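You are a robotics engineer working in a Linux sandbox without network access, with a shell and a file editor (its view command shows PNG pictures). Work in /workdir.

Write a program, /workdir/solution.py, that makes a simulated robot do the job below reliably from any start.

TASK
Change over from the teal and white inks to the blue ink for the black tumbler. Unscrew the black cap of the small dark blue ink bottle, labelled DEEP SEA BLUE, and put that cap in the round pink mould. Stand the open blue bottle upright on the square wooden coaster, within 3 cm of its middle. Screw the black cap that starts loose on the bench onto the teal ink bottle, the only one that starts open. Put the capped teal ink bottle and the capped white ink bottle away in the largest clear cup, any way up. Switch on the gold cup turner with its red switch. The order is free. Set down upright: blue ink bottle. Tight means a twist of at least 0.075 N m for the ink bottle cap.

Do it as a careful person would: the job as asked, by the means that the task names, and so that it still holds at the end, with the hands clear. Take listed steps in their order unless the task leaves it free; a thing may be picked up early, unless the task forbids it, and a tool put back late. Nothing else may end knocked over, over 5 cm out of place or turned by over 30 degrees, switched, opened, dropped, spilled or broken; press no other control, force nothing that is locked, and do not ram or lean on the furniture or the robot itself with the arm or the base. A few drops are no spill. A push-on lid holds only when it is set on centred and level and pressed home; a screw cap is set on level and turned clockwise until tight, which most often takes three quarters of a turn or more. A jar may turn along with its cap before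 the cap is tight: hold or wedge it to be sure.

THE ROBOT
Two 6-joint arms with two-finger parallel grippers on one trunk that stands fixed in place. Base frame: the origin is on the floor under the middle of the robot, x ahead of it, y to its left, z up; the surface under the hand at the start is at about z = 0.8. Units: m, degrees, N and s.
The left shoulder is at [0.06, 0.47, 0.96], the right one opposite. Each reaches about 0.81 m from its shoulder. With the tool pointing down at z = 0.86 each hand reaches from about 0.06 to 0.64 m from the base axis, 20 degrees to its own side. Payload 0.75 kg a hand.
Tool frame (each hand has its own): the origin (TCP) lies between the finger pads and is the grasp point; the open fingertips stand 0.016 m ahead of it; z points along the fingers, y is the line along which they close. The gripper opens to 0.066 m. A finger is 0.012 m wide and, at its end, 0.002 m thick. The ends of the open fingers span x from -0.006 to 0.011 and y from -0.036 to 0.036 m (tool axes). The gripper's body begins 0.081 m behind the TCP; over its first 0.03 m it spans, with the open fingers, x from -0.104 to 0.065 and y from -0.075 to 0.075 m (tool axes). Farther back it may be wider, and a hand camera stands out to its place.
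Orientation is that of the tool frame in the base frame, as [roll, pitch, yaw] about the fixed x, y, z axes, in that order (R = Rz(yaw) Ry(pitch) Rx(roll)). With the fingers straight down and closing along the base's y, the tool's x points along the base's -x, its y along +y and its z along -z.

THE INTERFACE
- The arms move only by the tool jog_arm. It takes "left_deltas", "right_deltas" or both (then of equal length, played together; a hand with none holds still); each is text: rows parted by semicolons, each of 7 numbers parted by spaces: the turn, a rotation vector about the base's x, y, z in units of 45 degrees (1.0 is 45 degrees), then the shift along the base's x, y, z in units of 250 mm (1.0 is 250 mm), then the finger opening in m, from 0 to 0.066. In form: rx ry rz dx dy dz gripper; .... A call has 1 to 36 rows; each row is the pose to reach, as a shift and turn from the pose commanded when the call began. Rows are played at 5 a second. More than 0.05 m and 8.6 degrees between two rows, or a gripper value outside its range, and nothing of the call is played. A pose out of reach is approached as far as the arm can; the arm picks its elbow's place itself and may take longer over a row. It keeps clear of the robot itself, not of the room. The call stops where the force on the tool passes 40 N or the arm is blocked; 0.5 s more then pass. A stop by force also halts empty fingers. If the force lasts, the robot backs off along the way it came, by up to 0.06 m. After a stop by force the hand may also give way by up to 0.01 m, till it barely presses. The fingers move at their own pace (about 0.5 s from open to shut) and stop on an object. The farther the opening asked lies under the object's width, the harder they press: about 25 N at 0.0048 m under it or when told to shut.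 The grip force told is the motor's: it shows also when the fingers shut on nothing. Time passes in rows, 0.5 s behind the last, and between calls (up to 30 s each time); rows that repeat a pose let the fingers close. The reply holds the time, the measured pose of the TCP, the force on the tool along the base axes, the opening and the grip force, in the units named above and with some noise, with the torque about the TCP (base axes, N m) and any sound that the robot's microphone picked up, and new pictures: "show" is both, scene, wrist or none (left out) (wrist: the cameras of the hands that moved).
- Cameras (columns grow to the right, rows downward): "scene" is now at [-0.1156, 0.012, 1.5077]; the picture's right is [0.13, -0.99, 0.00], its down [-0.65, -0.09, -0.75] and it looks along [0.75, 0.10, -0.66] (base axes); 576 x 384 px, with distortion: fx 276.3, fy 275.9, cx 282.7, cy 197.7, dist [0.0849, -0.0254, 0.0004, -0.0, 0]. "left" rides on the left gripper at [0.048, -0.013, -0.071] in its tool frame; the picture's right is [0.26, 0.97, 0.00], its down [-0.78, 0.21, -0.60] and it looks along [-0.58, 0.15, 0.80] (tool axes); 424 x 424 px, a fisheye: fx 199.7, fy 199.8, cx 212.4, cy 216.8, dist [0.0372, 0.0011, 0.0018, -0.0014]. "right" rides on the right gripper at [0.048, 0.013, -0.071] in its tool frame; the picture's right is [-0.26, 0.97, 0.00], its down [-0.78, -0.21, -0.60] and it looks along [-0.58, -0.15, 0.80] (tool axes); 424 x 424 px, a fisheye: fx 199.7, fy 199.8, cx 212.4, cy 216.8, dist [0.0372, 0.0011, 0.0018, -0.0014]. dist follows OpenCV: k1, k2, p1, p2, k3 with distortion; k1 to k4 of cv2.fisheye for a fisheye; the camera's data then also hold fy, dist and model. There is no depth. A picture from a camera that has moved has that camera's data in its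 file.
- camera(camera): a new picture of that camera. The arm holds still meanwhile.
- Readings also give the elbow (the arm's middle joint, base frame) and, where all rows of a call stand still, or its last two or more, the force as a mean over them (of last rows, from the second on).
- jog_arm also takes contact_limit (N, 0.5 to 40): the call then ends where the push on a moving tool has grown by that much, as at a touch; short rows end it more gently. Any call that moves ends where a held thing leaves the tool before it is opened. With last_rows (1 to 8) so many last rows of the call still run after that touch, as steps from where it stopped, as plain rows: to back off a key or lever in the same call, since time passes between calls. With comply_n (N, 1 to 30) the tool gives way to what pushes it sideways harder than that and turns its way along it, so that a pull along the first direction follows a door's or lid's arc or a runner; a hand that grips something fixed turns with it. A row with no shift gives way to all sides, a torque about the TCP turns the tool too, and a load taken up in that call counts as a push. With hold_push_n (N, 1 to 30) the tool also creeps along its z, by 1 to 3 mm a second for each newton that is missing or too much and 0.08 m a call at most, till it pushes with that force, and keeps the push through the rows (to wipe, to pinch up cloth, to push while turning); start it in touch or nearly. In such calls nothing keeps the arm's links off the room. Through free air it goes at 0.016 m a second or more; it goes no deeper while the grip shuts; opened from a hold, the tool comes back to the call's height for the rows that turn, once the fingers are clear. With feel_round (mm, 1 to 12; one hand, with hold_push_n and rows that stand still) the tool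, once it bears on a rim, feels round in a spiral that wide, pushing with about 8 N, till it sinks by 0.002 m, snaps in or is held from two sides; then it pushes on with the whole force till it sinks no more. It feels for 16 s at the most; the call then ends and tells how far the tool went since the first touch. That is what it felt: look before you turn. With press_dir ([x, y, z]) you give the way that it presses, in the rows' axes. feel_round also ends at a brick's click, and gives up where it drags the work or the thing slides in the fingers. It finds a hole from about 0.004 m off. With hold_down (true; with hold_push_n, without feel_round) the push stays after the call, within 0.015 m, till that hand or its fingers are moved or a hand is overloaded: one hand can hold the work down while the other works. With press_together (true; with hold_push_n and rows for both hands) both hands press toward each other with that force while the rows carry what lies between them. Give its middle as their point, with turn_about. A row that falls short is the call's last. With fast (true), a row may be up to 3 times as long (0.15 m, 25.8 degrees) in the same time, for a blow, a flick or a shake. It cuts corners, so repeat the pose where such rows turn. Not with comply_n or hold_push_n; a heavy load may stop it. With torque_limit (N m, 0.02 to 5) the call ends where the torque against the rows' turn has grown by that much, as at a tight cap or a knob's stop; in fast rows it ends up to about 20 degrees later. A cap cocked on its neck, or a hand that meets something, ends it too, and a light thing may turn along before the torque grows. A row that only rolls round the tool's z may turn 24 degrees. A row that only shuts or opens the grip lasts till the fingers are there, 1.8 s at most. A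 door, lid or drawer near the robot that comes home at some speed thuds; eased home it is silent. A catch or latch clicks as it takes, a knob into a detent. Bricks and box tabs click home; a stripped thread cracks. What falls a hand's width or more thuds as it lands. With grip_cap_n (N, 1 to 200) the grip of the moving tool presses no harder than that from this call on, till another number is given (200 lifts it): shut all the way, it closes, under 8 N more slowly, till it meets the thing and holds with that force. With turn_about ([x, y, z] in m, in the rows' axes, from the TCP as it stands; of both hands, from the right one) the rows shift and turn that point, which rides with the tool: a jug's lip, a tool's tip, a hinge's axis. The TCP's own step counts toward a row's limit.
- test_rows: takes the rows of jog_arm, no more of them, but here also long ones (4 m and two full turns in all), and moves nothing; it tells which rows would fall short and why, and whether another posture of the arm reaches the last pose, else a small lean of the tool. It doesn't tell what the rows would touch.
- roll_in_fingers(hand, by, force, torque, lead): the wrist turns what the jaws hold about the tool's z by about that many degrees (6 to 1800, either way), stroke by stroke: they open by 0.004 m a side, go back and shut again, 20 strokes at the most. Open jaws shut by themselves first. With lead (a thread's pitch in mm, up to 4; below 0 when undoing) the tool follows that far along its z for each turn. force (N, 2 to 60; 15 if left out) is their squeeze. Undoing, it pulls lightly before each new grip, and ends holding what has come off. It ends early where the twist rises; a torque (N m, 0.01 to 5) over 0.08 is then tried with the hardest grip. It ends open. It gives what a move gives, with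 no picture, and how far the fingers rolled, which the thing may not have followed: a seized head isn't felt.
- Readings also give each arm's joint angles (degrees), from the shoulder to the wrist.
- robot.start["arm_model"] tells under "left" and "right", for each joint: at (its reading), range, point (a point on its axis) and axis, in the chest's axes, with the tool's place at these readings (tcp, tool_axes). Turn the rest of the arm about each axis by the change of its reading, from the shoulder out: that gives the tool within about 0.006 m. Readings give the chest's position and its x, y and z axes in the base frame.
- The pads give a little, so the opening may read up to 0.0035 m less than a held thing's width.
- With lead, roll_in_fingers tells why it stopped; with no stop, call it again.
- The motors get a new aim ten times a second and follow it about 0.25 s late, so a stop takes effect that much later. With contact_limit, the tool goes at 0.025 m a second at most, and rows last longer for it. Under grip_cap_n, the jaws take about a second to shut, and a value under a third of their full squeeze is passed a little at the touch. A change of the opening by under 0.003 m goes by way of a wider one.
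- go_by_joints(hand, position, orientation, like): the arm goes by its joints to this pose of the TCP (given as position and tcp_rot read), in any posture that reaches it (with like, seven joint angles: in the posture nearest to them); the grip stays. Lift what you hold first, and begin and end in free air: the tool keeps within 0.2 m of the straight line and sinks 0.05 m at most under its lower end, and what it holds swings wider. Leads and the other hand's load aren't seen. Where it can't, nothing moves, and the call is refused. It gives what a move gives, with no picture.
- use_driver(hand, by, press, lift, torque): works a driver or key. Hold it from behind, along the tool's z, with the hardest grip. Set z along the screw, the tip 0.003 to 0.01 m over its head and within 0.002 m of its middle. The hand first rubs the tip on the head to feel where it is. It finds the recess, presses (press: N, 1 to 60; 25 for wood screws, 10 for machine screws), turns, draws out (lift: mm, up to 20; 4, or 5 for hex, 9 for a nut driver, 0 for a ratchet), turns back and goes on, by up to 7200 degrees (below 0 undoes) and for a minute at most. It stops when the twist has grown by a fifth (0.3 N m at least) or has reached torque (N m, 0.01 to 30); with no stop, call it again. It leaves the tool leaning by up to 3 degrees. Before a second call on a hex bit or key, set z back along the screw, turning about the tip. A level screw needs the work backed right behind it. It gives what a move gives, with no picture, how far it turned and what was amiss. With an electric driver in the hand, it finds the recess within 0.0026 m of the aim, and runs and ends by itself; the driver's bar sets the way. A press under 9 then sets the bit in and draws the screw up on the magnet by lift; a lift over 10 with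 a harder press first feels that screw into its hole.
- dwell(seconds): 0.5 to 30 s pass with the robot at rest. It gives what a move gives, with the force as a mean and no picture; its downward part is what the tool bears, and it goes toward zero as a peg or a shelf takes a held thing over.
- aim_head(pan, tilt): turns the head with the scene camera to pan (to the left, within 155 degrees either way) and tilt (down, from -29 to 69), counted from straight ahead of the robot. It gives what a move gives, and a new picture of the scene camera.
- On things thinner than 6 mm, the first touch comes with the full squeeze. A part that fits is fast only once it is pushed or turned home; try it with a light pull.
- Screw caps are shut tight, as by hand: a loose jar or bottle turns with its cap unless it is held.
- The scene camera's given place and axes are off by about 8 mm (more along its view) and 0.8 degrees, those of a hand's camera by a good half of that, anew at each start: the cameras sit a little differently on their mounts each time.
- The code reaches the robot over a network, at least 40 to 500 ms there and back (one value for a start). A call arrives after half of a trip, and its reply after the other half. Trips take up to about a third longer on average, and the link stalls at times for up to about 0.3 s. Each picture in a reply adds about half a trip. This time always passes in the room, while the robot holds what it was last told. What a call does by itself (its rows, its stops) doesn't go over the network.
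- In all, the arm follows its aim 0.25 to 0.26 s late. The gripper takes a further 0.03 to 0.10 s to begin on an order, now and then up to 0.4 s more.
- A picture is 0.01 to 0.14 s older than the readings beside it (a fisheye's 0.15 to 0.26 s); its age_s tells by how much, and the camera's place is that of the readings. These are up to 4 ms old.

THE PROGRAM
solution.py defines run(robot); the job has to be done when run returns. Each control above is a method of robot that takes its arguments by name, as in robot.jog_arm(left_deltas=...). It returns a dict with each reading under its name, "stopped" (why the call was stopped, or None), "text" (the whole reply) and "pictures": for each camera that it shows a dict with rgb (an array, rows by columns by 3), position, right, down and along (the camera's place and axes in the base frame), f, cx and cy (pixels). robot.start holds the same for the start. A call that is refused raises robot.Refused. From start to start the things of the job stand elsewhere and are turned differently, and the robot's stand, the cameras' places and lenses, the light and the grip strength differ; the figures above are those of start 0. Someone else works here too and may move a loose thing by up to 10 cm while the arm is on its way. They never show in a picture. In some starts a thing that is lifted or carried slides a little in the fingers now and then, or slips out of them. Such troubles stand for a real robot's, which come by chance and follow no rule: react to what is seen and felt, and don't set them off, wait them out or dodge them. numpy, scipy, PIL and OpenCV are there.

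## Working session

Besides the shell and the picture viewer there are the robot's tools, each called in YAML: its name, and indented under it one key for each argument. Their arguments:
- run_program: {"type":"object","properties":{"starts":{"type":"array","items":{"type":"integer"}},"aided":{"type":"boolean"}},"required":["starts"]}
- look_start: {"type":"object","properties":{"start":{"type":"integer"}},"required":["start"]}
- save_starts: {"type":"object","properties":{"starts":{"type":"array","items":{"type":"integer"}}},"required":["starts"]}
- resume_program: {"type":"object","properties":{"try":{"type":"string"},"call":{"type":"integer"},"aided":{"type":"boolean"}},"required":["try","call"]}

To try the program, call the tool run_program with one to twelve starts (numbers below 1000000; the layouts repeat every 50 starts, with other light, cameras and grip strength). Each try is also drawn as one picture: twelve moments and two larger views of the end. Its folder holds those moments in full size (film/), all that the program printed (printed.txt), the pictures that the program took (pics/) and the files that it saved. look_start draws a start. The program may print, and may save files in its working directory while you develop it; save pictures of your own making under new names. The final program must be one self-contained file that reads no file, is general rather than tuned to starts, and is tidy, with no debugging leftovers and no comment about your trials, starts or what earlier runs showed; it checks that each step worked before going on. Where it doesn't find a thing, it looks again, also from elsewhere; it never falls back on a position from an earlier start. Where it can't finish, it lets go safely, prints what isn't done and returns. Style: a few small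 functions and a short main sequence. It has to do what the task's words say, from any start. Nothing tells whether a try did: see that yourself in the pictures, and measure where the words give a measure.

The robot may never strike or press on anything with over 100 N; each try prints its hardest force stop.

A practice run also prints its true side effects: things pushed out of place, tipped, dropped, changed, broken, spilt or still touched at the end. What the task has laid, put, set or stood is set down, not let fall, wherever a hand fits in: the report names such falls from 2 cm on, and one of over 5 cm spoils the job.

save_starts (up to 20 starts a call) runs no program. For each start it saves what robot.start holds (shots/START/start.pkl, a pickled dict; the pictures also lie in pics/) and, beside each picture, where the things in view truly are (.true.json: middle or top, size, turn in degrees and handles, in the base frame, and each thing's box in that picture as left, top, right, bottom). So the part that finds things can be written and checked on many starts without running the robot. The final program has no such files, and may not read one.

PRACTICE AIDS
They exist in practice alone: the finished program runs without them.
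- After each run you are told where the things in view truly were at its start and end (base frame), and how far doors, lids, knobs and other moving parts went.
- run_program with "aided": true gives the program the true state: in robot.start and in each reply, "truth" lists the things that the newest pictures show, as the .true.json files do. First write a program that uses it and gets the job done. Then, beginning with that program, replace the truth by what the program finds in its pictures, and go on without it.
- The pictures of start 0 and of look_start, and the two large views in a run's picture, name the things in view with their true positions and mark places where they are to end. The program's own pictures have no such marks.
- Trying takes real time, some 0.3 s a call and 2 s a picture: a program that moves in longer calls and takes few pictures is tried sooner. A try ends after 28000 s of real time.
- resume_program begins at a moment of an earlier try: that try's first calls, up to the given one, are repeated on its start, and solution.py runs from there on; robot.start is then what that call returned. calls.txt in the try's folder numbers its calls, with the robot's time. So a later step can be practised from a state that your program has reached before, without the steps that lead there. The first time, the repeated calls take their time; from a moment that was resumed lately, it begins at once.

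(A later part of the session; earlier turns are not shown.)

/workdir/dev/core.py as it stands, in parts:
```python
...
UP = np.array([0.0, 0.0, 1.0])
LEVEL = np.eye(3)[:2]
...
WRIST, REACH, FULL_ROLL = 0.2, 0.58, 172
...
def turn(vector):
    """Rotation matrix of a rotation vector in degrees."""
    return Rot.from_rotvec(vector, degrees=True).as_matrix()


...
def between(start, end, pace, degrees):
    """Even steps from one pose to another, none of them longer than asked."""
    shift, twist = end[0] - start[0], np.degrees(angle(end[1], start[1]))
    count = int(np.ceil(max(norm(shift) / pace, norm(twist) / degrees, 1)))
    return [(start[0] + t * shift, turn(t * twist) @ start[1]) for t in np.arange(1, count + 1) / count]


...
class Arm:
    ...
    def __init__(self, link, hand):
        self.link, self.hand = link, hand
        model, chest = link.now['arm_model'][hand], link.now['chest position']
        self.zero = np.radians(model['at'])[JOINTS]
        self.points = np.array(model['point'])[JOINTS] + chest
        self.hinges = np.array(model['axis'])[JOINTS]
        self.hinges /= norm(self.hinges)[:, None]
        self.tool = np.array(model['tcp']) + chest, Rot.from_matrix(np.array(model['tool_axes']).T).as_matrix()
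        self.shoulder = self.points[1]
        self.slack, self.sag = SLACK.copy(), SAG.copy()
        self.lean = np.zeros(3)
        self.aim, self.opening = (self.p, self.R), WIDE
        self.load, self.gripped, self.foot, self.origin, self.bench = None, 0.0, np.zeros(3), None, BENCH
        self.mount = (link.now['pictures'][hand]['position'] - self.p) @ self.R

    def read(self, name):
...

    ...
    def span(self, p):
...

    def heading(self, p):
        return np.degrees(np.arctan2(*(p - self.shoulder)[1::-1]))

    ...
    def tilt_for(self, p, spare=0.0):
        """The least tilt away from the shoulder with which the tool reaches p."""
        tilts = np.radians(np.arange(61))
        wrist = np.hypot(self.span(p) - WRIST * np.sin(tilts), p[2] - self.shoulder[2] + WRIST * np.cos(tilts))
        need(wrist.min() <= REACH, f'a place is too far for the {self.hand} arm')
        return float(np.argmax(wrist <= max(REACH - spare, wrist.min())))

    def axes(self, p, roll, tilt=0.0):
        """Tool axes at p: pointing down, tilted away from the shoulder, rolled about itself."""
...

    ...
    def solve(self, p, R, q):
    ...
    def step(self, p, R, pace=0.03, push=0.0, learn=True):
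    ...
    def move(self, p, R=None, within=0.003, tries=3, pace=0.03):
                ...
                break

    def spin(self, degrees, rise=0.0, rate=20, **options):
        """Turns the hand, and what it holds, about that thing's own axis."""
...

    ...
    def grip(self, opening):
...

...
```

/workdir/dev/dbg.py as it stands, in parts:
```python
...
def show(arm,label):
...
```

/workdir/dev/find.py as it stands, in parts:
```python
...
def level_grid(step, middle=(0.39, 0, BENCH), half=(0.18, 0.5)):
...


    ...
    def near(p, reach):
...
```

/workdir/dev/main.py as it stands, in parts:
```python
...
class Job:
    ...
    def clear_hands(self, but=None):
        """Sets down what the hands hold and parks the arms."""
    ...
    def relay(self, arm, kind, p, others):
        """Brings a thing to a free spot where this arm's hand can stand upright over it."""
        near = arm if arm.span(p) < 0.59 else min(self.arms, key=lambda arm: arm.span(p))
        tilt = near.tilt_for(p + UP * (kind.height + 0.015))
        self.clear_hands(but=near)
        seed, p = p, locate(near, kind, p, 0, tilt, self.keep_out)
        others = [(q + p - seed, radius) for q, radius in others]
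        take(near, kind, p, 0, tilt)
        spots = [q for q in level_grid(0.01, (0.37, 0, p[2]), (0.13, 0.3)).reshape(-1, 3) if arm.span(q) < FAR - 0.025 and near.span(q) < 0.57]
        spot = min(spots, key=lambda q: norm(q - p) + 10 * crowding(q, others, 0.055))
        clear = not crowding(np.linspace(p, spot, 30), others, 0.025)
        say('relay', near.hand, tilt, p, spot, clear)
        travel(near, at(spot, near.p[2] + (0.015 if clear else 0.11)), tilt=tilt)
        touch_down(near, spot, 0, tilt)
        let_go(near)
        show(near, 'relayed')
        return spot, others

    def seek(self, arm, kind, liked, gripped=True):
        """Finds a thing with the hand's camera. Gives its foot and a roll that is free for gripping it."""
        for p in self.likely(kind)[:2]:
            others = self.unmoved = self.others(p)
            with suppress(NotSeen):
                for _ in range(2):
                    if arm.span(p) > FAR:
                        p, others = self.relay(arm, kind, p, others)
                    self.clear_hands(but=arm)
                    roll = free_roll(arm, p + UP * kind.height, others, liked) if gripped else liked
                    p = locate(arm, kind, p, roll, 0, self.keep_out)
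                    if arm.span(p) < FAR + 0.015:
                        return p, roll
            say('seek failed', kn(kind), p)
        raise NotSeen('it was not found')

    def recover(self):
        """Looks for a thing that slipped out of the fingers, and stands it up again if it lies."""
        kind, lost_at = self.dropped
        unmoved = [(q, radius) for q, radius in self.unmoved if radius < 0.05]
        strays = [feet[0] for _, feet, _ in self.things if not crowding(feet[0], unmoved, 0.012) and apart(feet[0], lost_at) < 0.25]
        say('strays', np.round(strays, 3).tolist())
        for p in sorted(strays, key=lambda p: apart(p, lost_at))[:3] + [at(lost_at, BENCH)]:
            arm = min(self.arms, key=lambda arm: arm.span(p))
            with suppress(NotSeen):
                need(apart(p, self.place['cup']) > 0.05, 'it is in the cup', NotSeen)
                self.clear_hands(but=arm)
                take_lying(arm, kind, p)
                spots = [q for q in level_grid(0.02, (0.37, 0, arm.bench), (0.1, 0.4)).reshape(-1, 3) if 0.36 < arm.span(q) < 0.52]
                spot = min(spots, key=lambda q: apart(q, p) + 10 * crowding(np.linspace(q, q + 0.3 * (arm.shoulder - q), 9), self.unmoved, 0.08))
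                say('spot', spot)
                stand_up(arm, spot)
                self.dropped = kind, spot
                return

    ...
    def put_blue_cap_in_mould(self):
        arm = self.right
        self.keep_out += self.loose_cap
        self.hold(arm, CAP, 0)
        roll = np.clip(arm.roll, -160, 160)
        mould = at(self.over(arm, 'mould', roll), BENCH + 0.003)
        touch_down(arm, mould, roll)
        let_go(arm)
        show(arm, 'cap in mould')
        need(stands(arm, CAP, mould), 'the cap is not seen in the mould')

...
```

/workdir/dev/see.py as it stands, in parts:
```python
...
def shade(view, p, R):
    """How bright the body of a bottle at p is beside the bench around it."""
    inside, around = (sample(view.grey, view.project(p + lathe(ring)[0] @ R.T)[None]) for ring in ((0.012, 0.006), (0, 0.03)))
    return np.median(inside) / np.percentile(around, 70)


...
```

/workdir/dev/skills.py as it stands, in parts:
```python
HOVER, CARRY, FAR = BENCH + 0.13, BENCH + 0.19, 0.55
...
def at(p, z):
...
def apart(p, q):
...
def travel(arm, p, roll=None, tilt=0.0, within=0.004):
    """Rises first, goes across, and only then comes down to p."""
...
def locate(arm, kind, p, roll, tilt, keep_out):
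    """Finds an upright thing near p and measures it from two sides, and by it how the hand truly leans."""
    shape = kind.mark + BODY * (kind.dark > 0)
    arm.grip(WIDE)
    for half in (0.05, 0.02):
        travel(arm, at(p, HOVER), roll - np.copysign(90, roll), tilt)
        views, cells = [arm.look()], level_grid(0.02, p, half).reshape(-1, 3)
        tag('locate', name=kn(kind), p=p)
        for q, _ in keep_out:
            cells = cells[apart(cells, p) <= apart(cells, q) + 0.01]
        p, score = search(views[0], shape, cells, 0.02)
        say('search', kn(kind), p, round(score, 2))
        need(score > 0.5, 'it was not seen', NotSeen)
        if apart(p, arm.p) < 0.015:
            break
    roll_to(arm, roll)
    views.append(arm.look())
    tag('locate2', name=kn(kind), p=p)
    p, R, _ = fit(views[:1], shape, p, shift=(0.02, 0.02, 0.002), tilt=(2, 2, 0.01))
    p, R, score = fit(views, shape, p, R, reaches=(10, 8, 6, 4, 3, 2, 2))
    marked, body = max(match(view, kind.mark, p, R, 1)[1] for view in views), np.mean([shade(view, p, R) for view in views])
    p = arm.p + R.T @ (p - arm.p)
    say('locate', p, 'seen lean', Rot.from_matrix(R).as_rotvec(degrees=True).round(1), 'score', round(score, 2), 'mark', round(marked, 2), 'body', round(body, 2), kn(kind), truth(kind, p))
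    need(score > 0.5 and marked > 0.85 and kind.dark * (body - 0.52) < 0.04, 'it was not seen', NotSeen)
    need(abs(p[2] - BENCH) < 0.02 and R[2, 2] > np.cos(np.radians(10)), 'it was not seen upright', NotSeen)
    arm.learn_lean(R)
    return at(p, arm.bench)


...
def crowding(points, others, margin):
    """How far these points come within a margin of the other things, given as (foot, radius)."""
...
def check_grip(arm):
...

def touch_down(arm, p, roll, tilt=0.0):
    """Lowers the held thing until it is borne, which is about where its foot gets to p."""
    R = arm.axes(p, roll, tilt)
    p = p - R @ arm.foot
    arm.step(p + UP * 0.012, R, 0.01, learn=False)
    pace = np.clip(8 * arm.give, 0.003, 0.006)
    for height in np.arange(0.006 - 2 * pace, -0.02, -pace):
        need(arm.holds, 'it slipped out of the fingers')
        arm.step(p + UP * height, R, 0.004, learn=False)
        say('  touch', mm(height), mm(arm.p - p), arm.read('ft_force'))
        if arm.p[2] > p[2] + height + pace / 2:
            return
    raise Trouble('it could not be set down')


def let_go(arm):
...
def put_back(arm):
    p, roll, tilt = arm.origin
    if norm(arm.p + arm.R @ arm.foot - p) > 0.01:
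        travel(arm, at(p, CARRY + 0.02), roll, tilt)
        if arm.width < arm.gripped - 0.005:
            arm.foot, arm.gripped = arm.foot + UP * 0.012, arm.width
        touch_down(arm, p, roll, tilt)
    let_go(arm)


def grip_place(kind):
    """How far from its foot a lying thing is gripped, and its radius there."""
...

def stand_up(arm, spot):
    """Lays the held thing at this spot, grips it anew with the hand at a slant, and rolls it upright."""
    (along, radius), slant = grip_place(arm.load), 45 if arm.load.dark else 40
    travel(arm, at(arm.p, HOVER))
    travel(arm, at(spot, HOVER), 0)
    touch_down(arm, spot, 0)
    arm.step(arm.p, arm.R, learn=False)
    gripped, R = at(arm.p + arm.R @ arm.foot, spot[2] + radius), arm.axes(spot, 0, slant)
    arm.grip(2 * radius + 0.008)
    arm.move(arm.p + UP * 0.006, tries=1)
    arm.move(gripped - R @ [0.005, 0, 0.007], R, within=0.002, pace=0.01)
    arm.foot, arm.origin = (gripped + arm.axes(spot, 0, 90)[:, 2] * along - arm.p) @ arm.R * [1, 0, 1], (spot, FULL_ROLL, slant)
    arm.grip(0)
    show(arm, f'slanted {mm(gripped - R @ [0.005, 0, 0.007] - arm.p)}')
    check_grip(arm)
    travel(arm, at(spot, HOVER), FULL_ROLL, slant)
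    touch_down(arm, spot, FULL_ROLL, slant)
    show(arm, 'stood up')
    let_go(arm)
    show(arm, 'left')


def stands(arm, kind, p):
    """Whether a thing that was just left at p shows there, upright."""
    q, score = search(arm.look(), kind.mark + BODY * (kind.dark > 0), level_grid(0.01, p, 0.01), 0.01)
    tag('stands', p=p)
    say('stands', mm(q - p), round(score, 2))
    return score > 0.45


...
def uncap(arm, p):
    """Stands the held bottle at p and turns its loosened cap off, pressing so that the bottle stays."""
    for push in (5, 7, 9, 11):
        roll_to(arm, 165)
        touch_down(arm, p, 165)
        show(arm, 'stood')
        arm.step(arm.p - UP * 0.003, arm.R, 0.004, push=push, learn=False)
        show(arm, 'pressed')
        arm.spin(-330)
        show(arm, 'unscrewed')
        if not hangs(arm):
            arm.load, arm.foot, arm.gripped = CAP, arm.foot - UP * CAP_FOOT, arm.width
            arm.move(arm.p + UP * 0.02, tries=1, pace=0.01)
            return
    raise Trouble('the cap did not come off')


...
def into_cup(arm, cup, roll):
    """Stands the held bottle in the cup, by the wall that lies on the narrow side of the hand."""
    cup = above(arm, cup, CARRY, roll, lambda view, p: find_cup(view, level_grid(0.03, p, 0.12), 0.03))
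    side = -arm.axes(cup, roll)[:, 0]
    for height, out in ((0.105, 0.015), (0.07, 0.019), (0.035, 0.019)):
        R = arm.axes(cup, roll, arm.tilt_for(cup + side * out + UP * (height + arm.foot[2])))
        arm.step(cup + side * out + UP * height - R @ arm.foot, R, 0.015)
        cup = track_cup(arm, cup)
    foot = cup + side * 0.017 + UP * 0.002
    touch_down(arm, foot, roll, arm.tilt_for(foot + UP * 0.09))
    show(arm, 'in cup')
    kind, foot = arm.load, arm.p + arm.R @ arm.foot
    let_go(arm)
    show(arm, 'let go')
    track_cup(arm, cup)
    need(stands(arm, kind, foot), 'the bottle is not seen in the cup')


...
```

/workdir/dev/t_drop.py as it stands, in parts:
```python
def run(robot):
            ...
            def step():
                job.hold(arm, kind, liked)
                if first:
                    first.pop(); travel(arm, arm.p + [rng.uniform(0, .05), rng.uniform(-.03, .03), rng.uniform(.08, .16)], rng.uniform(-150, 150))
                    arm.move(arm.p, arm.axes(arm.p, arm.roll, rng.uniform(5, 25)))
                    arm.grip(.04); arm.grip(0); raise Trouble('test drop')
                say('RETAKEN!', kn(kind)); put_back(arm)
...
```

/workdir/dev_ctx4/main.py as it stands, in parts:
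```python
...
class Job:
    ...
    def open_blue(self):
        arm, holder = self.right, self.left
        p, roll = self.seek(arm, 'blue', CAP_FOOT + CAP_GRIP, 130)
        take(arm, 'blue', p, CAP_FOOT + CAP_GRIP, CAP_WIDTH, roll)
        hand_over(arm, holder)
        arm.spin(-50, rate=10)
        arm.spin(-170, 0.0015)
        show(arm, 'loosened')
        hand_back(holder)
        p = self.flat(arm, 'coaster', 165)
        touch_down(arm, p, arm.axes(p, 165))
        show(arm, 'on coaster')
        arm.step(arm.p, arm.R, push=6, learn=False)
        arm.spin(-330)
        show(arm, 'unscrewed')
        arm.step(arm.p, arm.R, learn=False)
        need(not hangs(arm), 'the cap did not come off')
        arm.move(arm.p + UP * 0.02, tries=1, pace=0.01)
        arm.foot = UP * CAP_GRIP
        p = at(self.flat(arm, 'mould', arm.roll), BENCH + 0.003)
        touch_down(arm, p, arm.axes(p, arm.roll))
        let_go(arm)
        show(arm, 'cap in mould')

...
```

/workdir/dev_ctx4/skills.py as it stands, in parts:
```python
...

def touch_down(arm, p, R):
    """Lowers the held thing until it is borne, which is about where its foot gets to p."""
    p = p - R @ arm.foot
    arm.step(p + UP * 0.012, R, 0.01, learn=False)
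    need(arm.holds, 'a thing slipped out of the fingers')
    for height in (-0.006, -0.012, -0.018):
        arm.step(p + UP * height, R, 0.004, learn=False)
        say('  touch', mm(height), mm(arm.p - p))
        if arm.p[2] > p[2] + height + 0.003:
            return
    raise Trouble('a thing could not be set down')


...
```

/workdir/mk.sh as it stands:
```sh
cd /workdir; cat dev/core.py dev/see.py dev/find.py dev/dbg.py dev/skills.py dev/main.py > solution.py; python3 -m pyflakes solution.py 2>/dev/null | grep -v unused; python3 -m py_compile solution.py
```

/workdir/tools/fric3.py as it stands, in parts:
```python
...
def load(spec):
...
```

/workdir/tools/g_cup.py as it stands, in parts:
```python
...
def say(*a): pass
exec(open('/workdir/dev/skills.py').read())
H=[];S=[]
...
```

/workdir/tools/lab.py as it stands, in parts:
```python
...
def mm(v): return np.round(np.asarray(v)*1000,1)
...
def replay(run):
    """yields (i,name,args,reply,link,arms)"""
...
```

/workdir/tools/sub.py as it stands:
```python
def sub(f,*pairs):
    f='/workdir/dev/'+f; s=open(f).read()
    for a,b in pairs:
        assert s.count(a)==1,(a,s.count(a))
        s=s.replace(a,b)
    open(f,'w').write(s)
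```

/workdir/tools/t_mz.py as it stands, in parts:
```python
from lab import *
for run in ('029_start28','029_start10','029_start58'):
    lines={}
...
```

```bash
cd /workdir/tools && cp -r ../dev ../dev_bak_0330 && python3 - <<'E'
from sub import sub
sub('see.py',("((0.012, 0.006), (0, 0.03))","((0.012, 0.009), (0, 0.03))"),("return np.median(inside) / np.percentile(around, 70)","return np.percentile(inside, 60) / np.percentile(around, 70)"))
sub('core.py',("tilts = np.radians(np.arange(61))","tilts = np.radians(np.arange(61) + self.lean[1])"),
 ("    def heading(self, p):","""    def stretch(self, p):
        \"\"\"How far from the shoulder the wrist is when the hand truly stands upright over p.\"\"\"
        return self.span(p) - WRIST * np.radians(self.lean[1])

    def heading(self, p):"""))
sub('skills.py',("kind.dark * (body - 0.52) < 0.04","kind.dark * (body - 0.55) < 0.05"),
("""def touch_down(arm, p, roll, tilt=0.0):
    \"\"\"Lowers the held thing until it is borne, which is about where its foot gets to p.\"\"\"
    R = arm.axes(p, roll, tilt)
""","""def touch_down(arm, p, R):
    \"\"\"Lowers the held thing until it is borne, which is about where its foot gets to p.\"\"\"
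"""),
("        touch_down(arm, p, roll, tilt)\n    let_go","        touch_down(arm, p, arm.axes(p, roll, tilt))\n    let_go"),
("touch_down(arm, p, 165)","touch_down(arm, p, arm.axes(p, 165))"),
("touch_down(arm, foot, roll, arm.tilt_for(foot + UP * 0.09))","touch_down(arm, foot, arm.axes(foot, roll, arm.tilt_for(foot + UP * 0.09)))"),
)
s=open('/workdir/dev/skills.py').read()
a=s.index('def stand_up'); b=s.index('def stands')
s=s[:a]+'''def stand_up(arm, spot):
    """Lays the held thing at this spot, grips it anew with the hand at a slant, and rolls it upright."""
    (along, radius), roll = grip_place(arm.load), arm.heading(spot)
    travel(arm, at(arm.p, HOVER))
    travel(arm, at(spot, HOVER), roll)
    touch_down(arm, spot, arm.axes(spot, roll))
    arm.step(arm.p, arm.R, learn=False)
    gripped, R = at(arm.p + arm.R @ arm.foot, spot[2] + radius), turn([0, 135 if arm.load.dark else 140, 0])
    arm.grip(2 * radius + 0.012)
    arm.move(arm.p + UP * 0.006, tries=1)
    arm.move(gripped - R @ [0.005, 0, 0.007], R, within=0.002, pace=0.01)
    arm.foot, arm.origin = (gripped + LEVEL[0] * along - arm.p) @ arm.R * [1, 0, 1], (spot, roll, 0)
    arm.grip(0)
    show(arm, f'slanted {mm(gripped - R @ [0.005, 0, 0.007] - arm.p)} {np.degrees(arm.q).round()}')
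    check_grip(arm)
    arm.move(arm.p + UP * 0.06, within=0.01, pace=0.015)
    arm.spin(-np.copysign(180, arm.wrist))
    touch_down(arm, spot, R @ turn(UP * 180))
    show(arm, f'stood up {np.degrees(arm.q).round()}')
    let_go(arm)
    show(arm, 'left')


'''+s[b:]
open('/workdir/dev/skills.py','w').write(s)
sub('main.py',("touch_down(near, spot, 0, tilt)","touch_down(near, spot, near.axes(spot, 0, tilt))"),
("touch_down(arm, mould, roll)","touch_down(arm, mould, arm.axes(mould, roll))"),
("""        tilt = near.tilt_for(p + UP * (kind.height + 0.015))
        self.clear_hands(but=near)
        seed, p = p, locate(near, kind, p, 0, tilt, self.keep_out)
        others = [(q + p - seed, radius) for q, radius in others]
""","""        self.clear_hands(but=near)
        seed, p = p, locate(near, kind, p, 0, near.tilt_for(p + UP * kind.height), self.keep_out)
        tilt, others = near.tilt_for(p + UP * (kind.height + 0.015)), [(q + p - seed, radius) for q, radius in others]
"""),
("if arm.span(q) < FAR - 0.025 and near.span(q) < 0.57]","if arm.stretch(q) < FAR - 0.025 and near.stretch(q) < 0.57]"),
("if arm.span(p) > FAR:","if arm.stretch(p) > FAR:"),("if arm.span(p) < FAR + 0.015:","if arm.stretch(p) < FAR + 0.01:"),
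("""                spots = [q for q in level_grid(0.02, (0.37, 0, arm.bench), (0.1, 0.4)).reshape(-1, 3) if 0.36 < arm.span(q) < 0.52]
                spot = min(spots, key=lambda q: apart(q, p) + 10 * crowding(np.linspace(q, q + 0.3 * (arm.shoulder - q), 9), self.unmoved, 0.08))
""","""                spots = [q for q in level_grid(0.02, (0.37, 0, arm.bench), (0.08, 0.24)).reshape(-1, 3) if arm.span(q) < 0.52]
                spot = min(spots, key=lambda q: apart(q, p) + 10 * crowding(np.linspace(q, q - 0.13 * LEVEL[0], 9), self.unmoved, 0.08))
"""))
E
python3 - <<'E'
exec(open('/workdir/tools/lab.py').read())
for i,n,k,r,link,arms in replay('029_start10'): break
for h,arm in arms.items():
  sg=np.sign(arm.shoulder[1])
  for x,y in [(.29,.24),(.45,.24),(.29,.1),(.37,.1),(.29,0.02),(.42,.1)]:
    p=np.array([x,y*sg,.815]); q=arm.q
    for pose in between((arm.p,arm.R),(p,arm.axes(p,arm.heading(p))),.02,3): q=arm.solve(*pose,q)
    q0=q
    for pose in between((p,arm.axes(p,arm.heading(p))),(p,turn([0,135,0])),.02,3): q=arm.solve(*pose,q)
    print(h,x,y,round(arm.span(p),2),np.degrees(q0).round(),np.degrees(q).round())
print(link.now['arm_model']['left']['range'])
E
```

```text
left 0.29 0.24 0.32 [ 45.  13. 125.   0.  42.  45.] [ 69.  15. 143. -88.  41. 148.]
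left 0.45 0.24 0.45 [31. 31. 94.  0. 55. 30.] [ 43.  24. 123. -97.  29. 131.]
left 0.29 0.1 0.44 [58. 29. 98.  0. 53. 58.] [ 77.  29. 113. -66.  49. 128.]
left 0.37 0.1 0.48 [50. 36. 85.  0. 59. 50.] [ 65.  32. 107. -69.  43. 120.]
left 0.29 0.02 0.51 [63. 40. 77.  0. 63. 63.] [ 79.  39.  93. -58.  55. 117.]
left 0.42 0.1 0.52 [46. 42. 73.  0. 65. 46.] [ 59.  35. 101. -69.  41. 113.]
right 0.29 0.24 0.33 [ 45.  13. 125.   0.  42.  45.] [ 69.  15. 143. -88.  41. 148.]
right 0.45 0.24 0.45 [31. 31. 94.  0. 55. 30.] [ 43.  24. 123. -97.  29. 131.]
right 0.29 0.1 0.44 [58. 29. 98.  0. 53. 58.] [ 77.  29. 113. -66.  49. 128.]
right 0.37 0.1 0.48 [50. 36. 85.  0. 59. 50.] [ 65.  32. 107. -69.  43. 120.]
right 0.29 0.02 0.51 [63. 40. 77.  0. 63. 63.] [ 79.  39.  93. -58.  55. 117.]
right 0.42 0.1 0.52 [46. 42. 73.  0. 65. 46.] [ 59.  35. 101. -69.  41. 113.]
[[-175.0, 175.0], [-104.0, 70.0], [0.0, 0.0], [2.0, 178.0], [-175.0, 175.0], [-105.0, 126.0], [-175.0, 175.0]]
```

```bash
cd /workdir && sed -i 's/rng.uniform(.08, .16)/rng.uniform(.03, .07)/; s/rng.uniform(5, 25)/rng.uniform(25, 35)/' dev/t_drop.py && sh mk.sh && cat dev/t_drop.py >> solution.py
```

```text
(no output)
```

run_program:
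  starts: [1,5,7,11]
  aided: true

```text
start 1: the program ran to its end; ended at 702 s after 457 calls; force stops 0; side effects: big cup was pushed out of place; picture: runs/031_start1/film.png
truly, at the start (base frame, m): blue ink bottle middle [0.3, -0.1, 0.843], turned -90.0 degrees; coaster mould middle [0.306, -0.224, 0.807], turned 2.0 degrees; wooden coaster middle [0.448, -0.167, 0.806], turned 90.0 degrees; teal ink bottle middle [0.362, -0.01, 0.843], turned 66.0 degrees; large mixing cup middle [0.413, 0.185, 0.845], turned 74.0 degrees; white ink bottle middle [0.3, 0.25, 0.843], turned -90.0 degrees; turner switch middle [0.65, 0.254, 0.941], turned to -12.0 degrees (shut -12.0, open 12.0); ink bottle cap middle [0.3, 0.25, 0.873], turned -90.0 degrees; ink bottle cap middle [0.32, 0.13, 0.817], turned -90.0 degrees; ink bottle cap middle [0.596, -0.479, 0.873], turned -91.0 degrees; ink bottle cap middle [0.596, -0.429, 0.873], turned -69.0 degrees; ink bottle cap middle [0.597, -0.373, 0.873], turned -89.0 degrees; mixing cup middle [0.515, 0.37, 0.833], turned -94.0 degrees; ink bottle cap middle [0.3, -0.1, 0.873], turned -90.0 degrees; yellow ink bottle middle [0.596, -0.479, 0.843], turned -91.0 degrees; orange ink bottle middle [0.596, -0.429, 0.843], turned -69.0 degrees
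truly, at the end (base frame, m): blue ink bottle middle [0.275, -0.097, 0.843], turned 75.0 degrees; coaster mould middle [0.306, -0.224, 0.807], turned 2.0 degrees; wooden coaster middle [0.448, -0.167, 0.806], turned 90.0 degrees; teal ink bottle middle [0.358, -0.01, 0.843], turned 69.0 degrees; large mixing cup middle [0.51, 0.123, 0.845], turned 63.0 degrees; white ink bottle middle [0.364, 0.142, 0.843], turned -85.0 degrees; turner switch middle [0.65, 0.254, 0.941], turned to -12.0 degrees (shut -12.0, open 12.0); mixing cup middle [0.525, 0.455, 0.833], turned -108.0 degrees; mixing cup middle [0.515, 0.37, 0.833], turned -94.0 degrees; ink bottle cap middle [0.596, -0.479, 0.873], turned -91.0 degrees; ink bottle cap middle [0.596, -0.429, 0.873], turned -69.0 degrees; sponge middle [0.52, 0.61, 0.816]; ink bottle cap middle [0.597, -0.373, 0.873], turned -89.0 degrees; yellow ink bottle middle [0.596, -0.479, 0.843], turned -91.0 degrees; ink bottle cap middle [0.364, 0.142, 0.873], turned -85.0 degrees; orange ink bottle middle [0.596, -0.429, 0.843], turned -69.0 degrees
truly, parts that move: turner switch turns from -12 (shut) to 12 (open) degrees: -12 at the start, -12 to -12 on the way, -12 at the end; drive socket turns from 0 (shut) to 360 (open) degrees: 0 at the start, 0 to 0 on the way, 0 at the end
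step: test drop
step: test drop
step: it was not found
step: test drop
step: it was not found
step: it was not found

start 5: the program ran to its end; ended at 1098 s after 642 calls; force stops 0; side effects: ink deep sea blue tipped; ink deep sea blue is still touched; ink deep sea blue was dropped, not set down; picture: runs/031_start5/film.png
truly, at the start (base frame, m): blue ink bottle middle [0.3, -0.15, 0.843], turned -90.0 degrees; coaster mould middle [0.281, -0.427, 0.807], turned -15.0 degrees; wooden coaster middle [0.338, -0.241, 0.806], turned -87.0 degrees; teal ink bottle middle [0.424, -0.134, 0.843], turned 148.0 degrees; large mixing cup middle [0.33, 0.274, 0.845], turned 4.0 degrees; white ink bottle middle [0.3, 0.2, 0.843], turned -90.0 degrees; turner switch middle [0.65, 0.204, 0.941], turned to -12.0 degrees (shut -12.0, open 12.0); ink bottle cap middle [0.3, -0.15, 0.873], turned -90.0 degrees; ink bottle cap middle [0.3, 0.2, 0.873], turned -90.0 degrees; ink bottle cap middle [0.32, 0.08, 0.817], turned -90.0 degrees
truly, at the end (base frame, m): blue ink bottle middle [0.188, -0.199, 0.805], turned 177.0 degrees; coaster mould middle [0.281, -0.427, 0.807], turned -15.0 degrees; wooden coaster middle [0.338, -0.241, 0.806], turned -87.0 degrees; teal ink bottle middle [0.424, -0.134, 0.843], turned 148.0 degrees; large mixing cup middle [0.33, 0.274, 0.845], turned 4.0 degrees; white ink bottle middle [0.222, 0.195, 0.814], turned 31.0 degrees; turner switch middle [0.65, 0.204, 0.941], turned to -12.0 degrees (shut -12.0, open 12.0); mixing cup middle [0.525, 0.405, 0.833], turned -108.0 degrees; sponge middle [0.52, 0.56, 0.816]; ink bottle cap middle [0.596, -0.479, 0.873], turned -69.0 degrees; ink bottle cap middle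 [0.597, -0.423, 0.873], turned -89.0 degrees; ink bottle cap middle [0.596, -0.529, 0.873], turned -91.0 degrees; mixing cup middle [0.515, 0.32, 0.833], turned -94.0 degrees; used cup middle [0.5, 0.675, 0.833], turned -110.0 degrees; ink bottle cap middle [0.207, 0.221, 0.813], turned 31.0 degrees; orange ink bottle middle [0.596, -0.479, 0.843], turned -69.0 degrees
truly, parts that move: turner switch turns from -12 (shut) to 12 (open) degrees: -12 at the start, -12 to -12 on the way, -12 at the end; drive socket turns from 0 (shut) to 360 (open) degrees: 0 at the start, 0 to 0 on the way, 0 at the end
step: test drop
step: it is no longer where it was seen
step: it is no longer where it was seen
step: it is no longer where it was seen
step: it is no longer where it was seen
step: it is no longer where it was seen
step: it is no longer where it was seen
step: test drop
step: it was not found
step: it was not found
step: it was not found
step: it was not found
step: it was not found
step: it was not found
step: test drop
step: it was not found
step: it was not found
step: it was not found
step: it was not found
step: it was not found
step: it was not found

start 7: the program ran to its end; ended at 742 s after 469 calls; force stops 0; side effects: none; picture: runs/031_start7/film.png
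truly, at the start (base frame, m): blue ink bottle middle [0.35, -0.1, 0.843], turned -90.0 degrees; coaster mould middle [0.344, -0.287, 0.807], turned 3.0 degrees; wooden coaster middle [0.483, -0.137, 0.806], turned -118.0 degrees; teal ink bottle middle [0.473, 0.063, 0.843], turned 167.0 degrees; large mixing cup middle [0.455, 0.376, 0.845], turned -30.0 degrees; white ink bottle middle [0.35, 0.25, 0.843], turned -90.0 degrees; turner switch middle [0.7, 0.254, 0.941], turned to -12.0 degrees (shut -12.0, open 12.0); ink bottle cap middle [0.35, 0.25, 0.873], turned -90.0 degrees; ink bottle cap middle [0.37, 0.13, 0.817], turned -90.0 degrees
truly, at the end (base frame, m): blue ink bottle middle [0.327, -0.088, 0.843], turned -65.0 degrees; coaster mould middle [0.344, -0.287, 0.807], turned 3.0 degrees; wooden coaster middle [0.483, -0.137, 0.806], turned -118.0 degrees; teal ink bottle middle [0.473, 0.063, 0.843], turned 167.0 degrees; large mixing cup middle [0.455, 0.376, 0.845], turned -30.0 degrees; white ink bottle middle [0.307, 0.239, 0.843], turned 143.0 degrees; turner switch middle [0.7, 0.254, 0.941], turned to -12.0 degrees (shut -12.0, open 12.0); ink bottle cap middle [0.307, 0.239, 0.873], turned 143.0 degrees; mixing cup middle [0.575, 0.455, 0.833], turned -108.0 degrees; mixing cup middle [0.565, 0.37, 0.833], turned -94.0 degrees; sponge middle [0.57, 0.61, 0.816]; ink bottle cap middle [0.646, -0.479, 0.873], turned -91.0 degrees; ink bottle cap middle [0.646, -0.429, 0.873], turned -69.0 degrees; ink bottle cap middle [0.647, -0.373, 0.873], turned -89.0 degrees
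truly, parts that move: turner switch turns from -12 (shut) to 12 (open) degrees: -12 at the start, -12 to -12 on the way, -12 at the end; drive socket turns from 0 (shut) to 360 (open) degrees: 0 at the start, 0 to 0 on the way, 0 at the end
step: test drop
step: it was not found
step: test drop
step: it was not found
step: test drop
step: it was not found

start 11: the program ran to its end; ended at 895 s after 541 calls; force stops 0; side effects: none; picture: runs/031_start11/film.png
truly, at the start (base frame, m): blue ink bottle middle [0.3, -0.1, 0.843], turned -90.0 degrees; coaster mould middle [0.313, -0.249, 0.807], turned 3.0 degrees; wooden coaster middle [0.435, -0.213, 0.806], turned -88.0 degrees; teal ink bottle middle [0.281, 0.0, 0.843], turned -79.0 degrees; large mixing cup middle [0.394, 0.313, 0.845], turned -162.0 degrees; white ink bottle middle [0.3, 0.25, 0.843], turned -90.0 degrees; turner switch middle [0.65, 0.254, 0.941], turned to -12.0 degrees (shut -12.0, open 12.0); ink bottle cap middle [0.3, 0.25, 0.873], turned -90.0 degrees; ink bottle cap middle [0.32, 0.13, 0.817], turned -90.0 degrees; ink bottle cap middle [0.3, -0.1, 0.873], turned -90.0 degrees; ink bottle cap middle [0.596, -0.479, 0.873], turned -91.0 degrees; ink bottle cap middle [0.596, -0.429, 0.873], turned -69.0 degrees; ink bottle cap middle [0.597, -0.373, 0.873], turned -89.0 degrees; mixing cup middle [0.515, 0.37, 0.833], turned -94.0 degrees; yellow ink bottle middle [0.596, -0.479, 0.843], turned -91.0 degrees; drive socket middle [0.65, 0.203, 0.896], turned to 0.0 degrees (shut 0.0, open 360.0)
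truly, at the end (base frame, m): blue ink bottle middle [0.282, 0.025, 0.843], turned -51.0 degrees; coaster mould middle [0.313, -0.249, 0.807], turned 3.0 degrees; wooden coaster middle [0.435, -0.213, 0.806], turned -88.0 degrees; teal ink bottle middle [0.28, -0.021, 0.843], turned -64.0 degrees; large mixing cup middle [0.394, 0.313, 0.845], turned -162.0 degrees; white ink bottle middle [0.339, 0.296, 0.814], turned 31.0 degrees; turner switch middle [0.65, 0.254, 0.941], turned to -12.0 degrees (shut -12.0, open 12.0); ink bottle cap middle [0.321, 0.32, 0.813], turned 31.0 degrees; mixing cup middle [0.525, 0.455, 0.833], turned -108.0 degrees; mixing cup middle [0.515, 0.37, 0.833], turned -94.0 degrees; ink bottle cap middle [0.596, -0.479, 0.873], turned -91.0 degrees; ink bottle cap middle [0.596, -0.429, 0.873], turned -69.0 degrees; sponge middle [0.52, 0.61, 0.816]; ink bottle cap middle [0.597, -0.373, 0.873], turned -89.0 degrees; yellow ink bottle middle [0.596, -0.479, 0.843], turned -91.0 degrees; orange ink bottle middle [0.596, -0.429, 0.843], turned -69.0 degrees
truly, parts that move: turner switch turns from -12 (shut) to 12 (open) degrees: -12 at the start, -12 to -12 on the way, -12 at the end; drive socket turns from 0 (shut) to 360 (open) degrees: 0 at the start, 0 to 0 on the way, 0 at the end
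step: test drop
step: it was not found
step: test drop
step: it was not found
step: test drop
step: it was not found
step: it was not found
step: it was not found
step: it was not found
step: it was not found
step: it was not found
```

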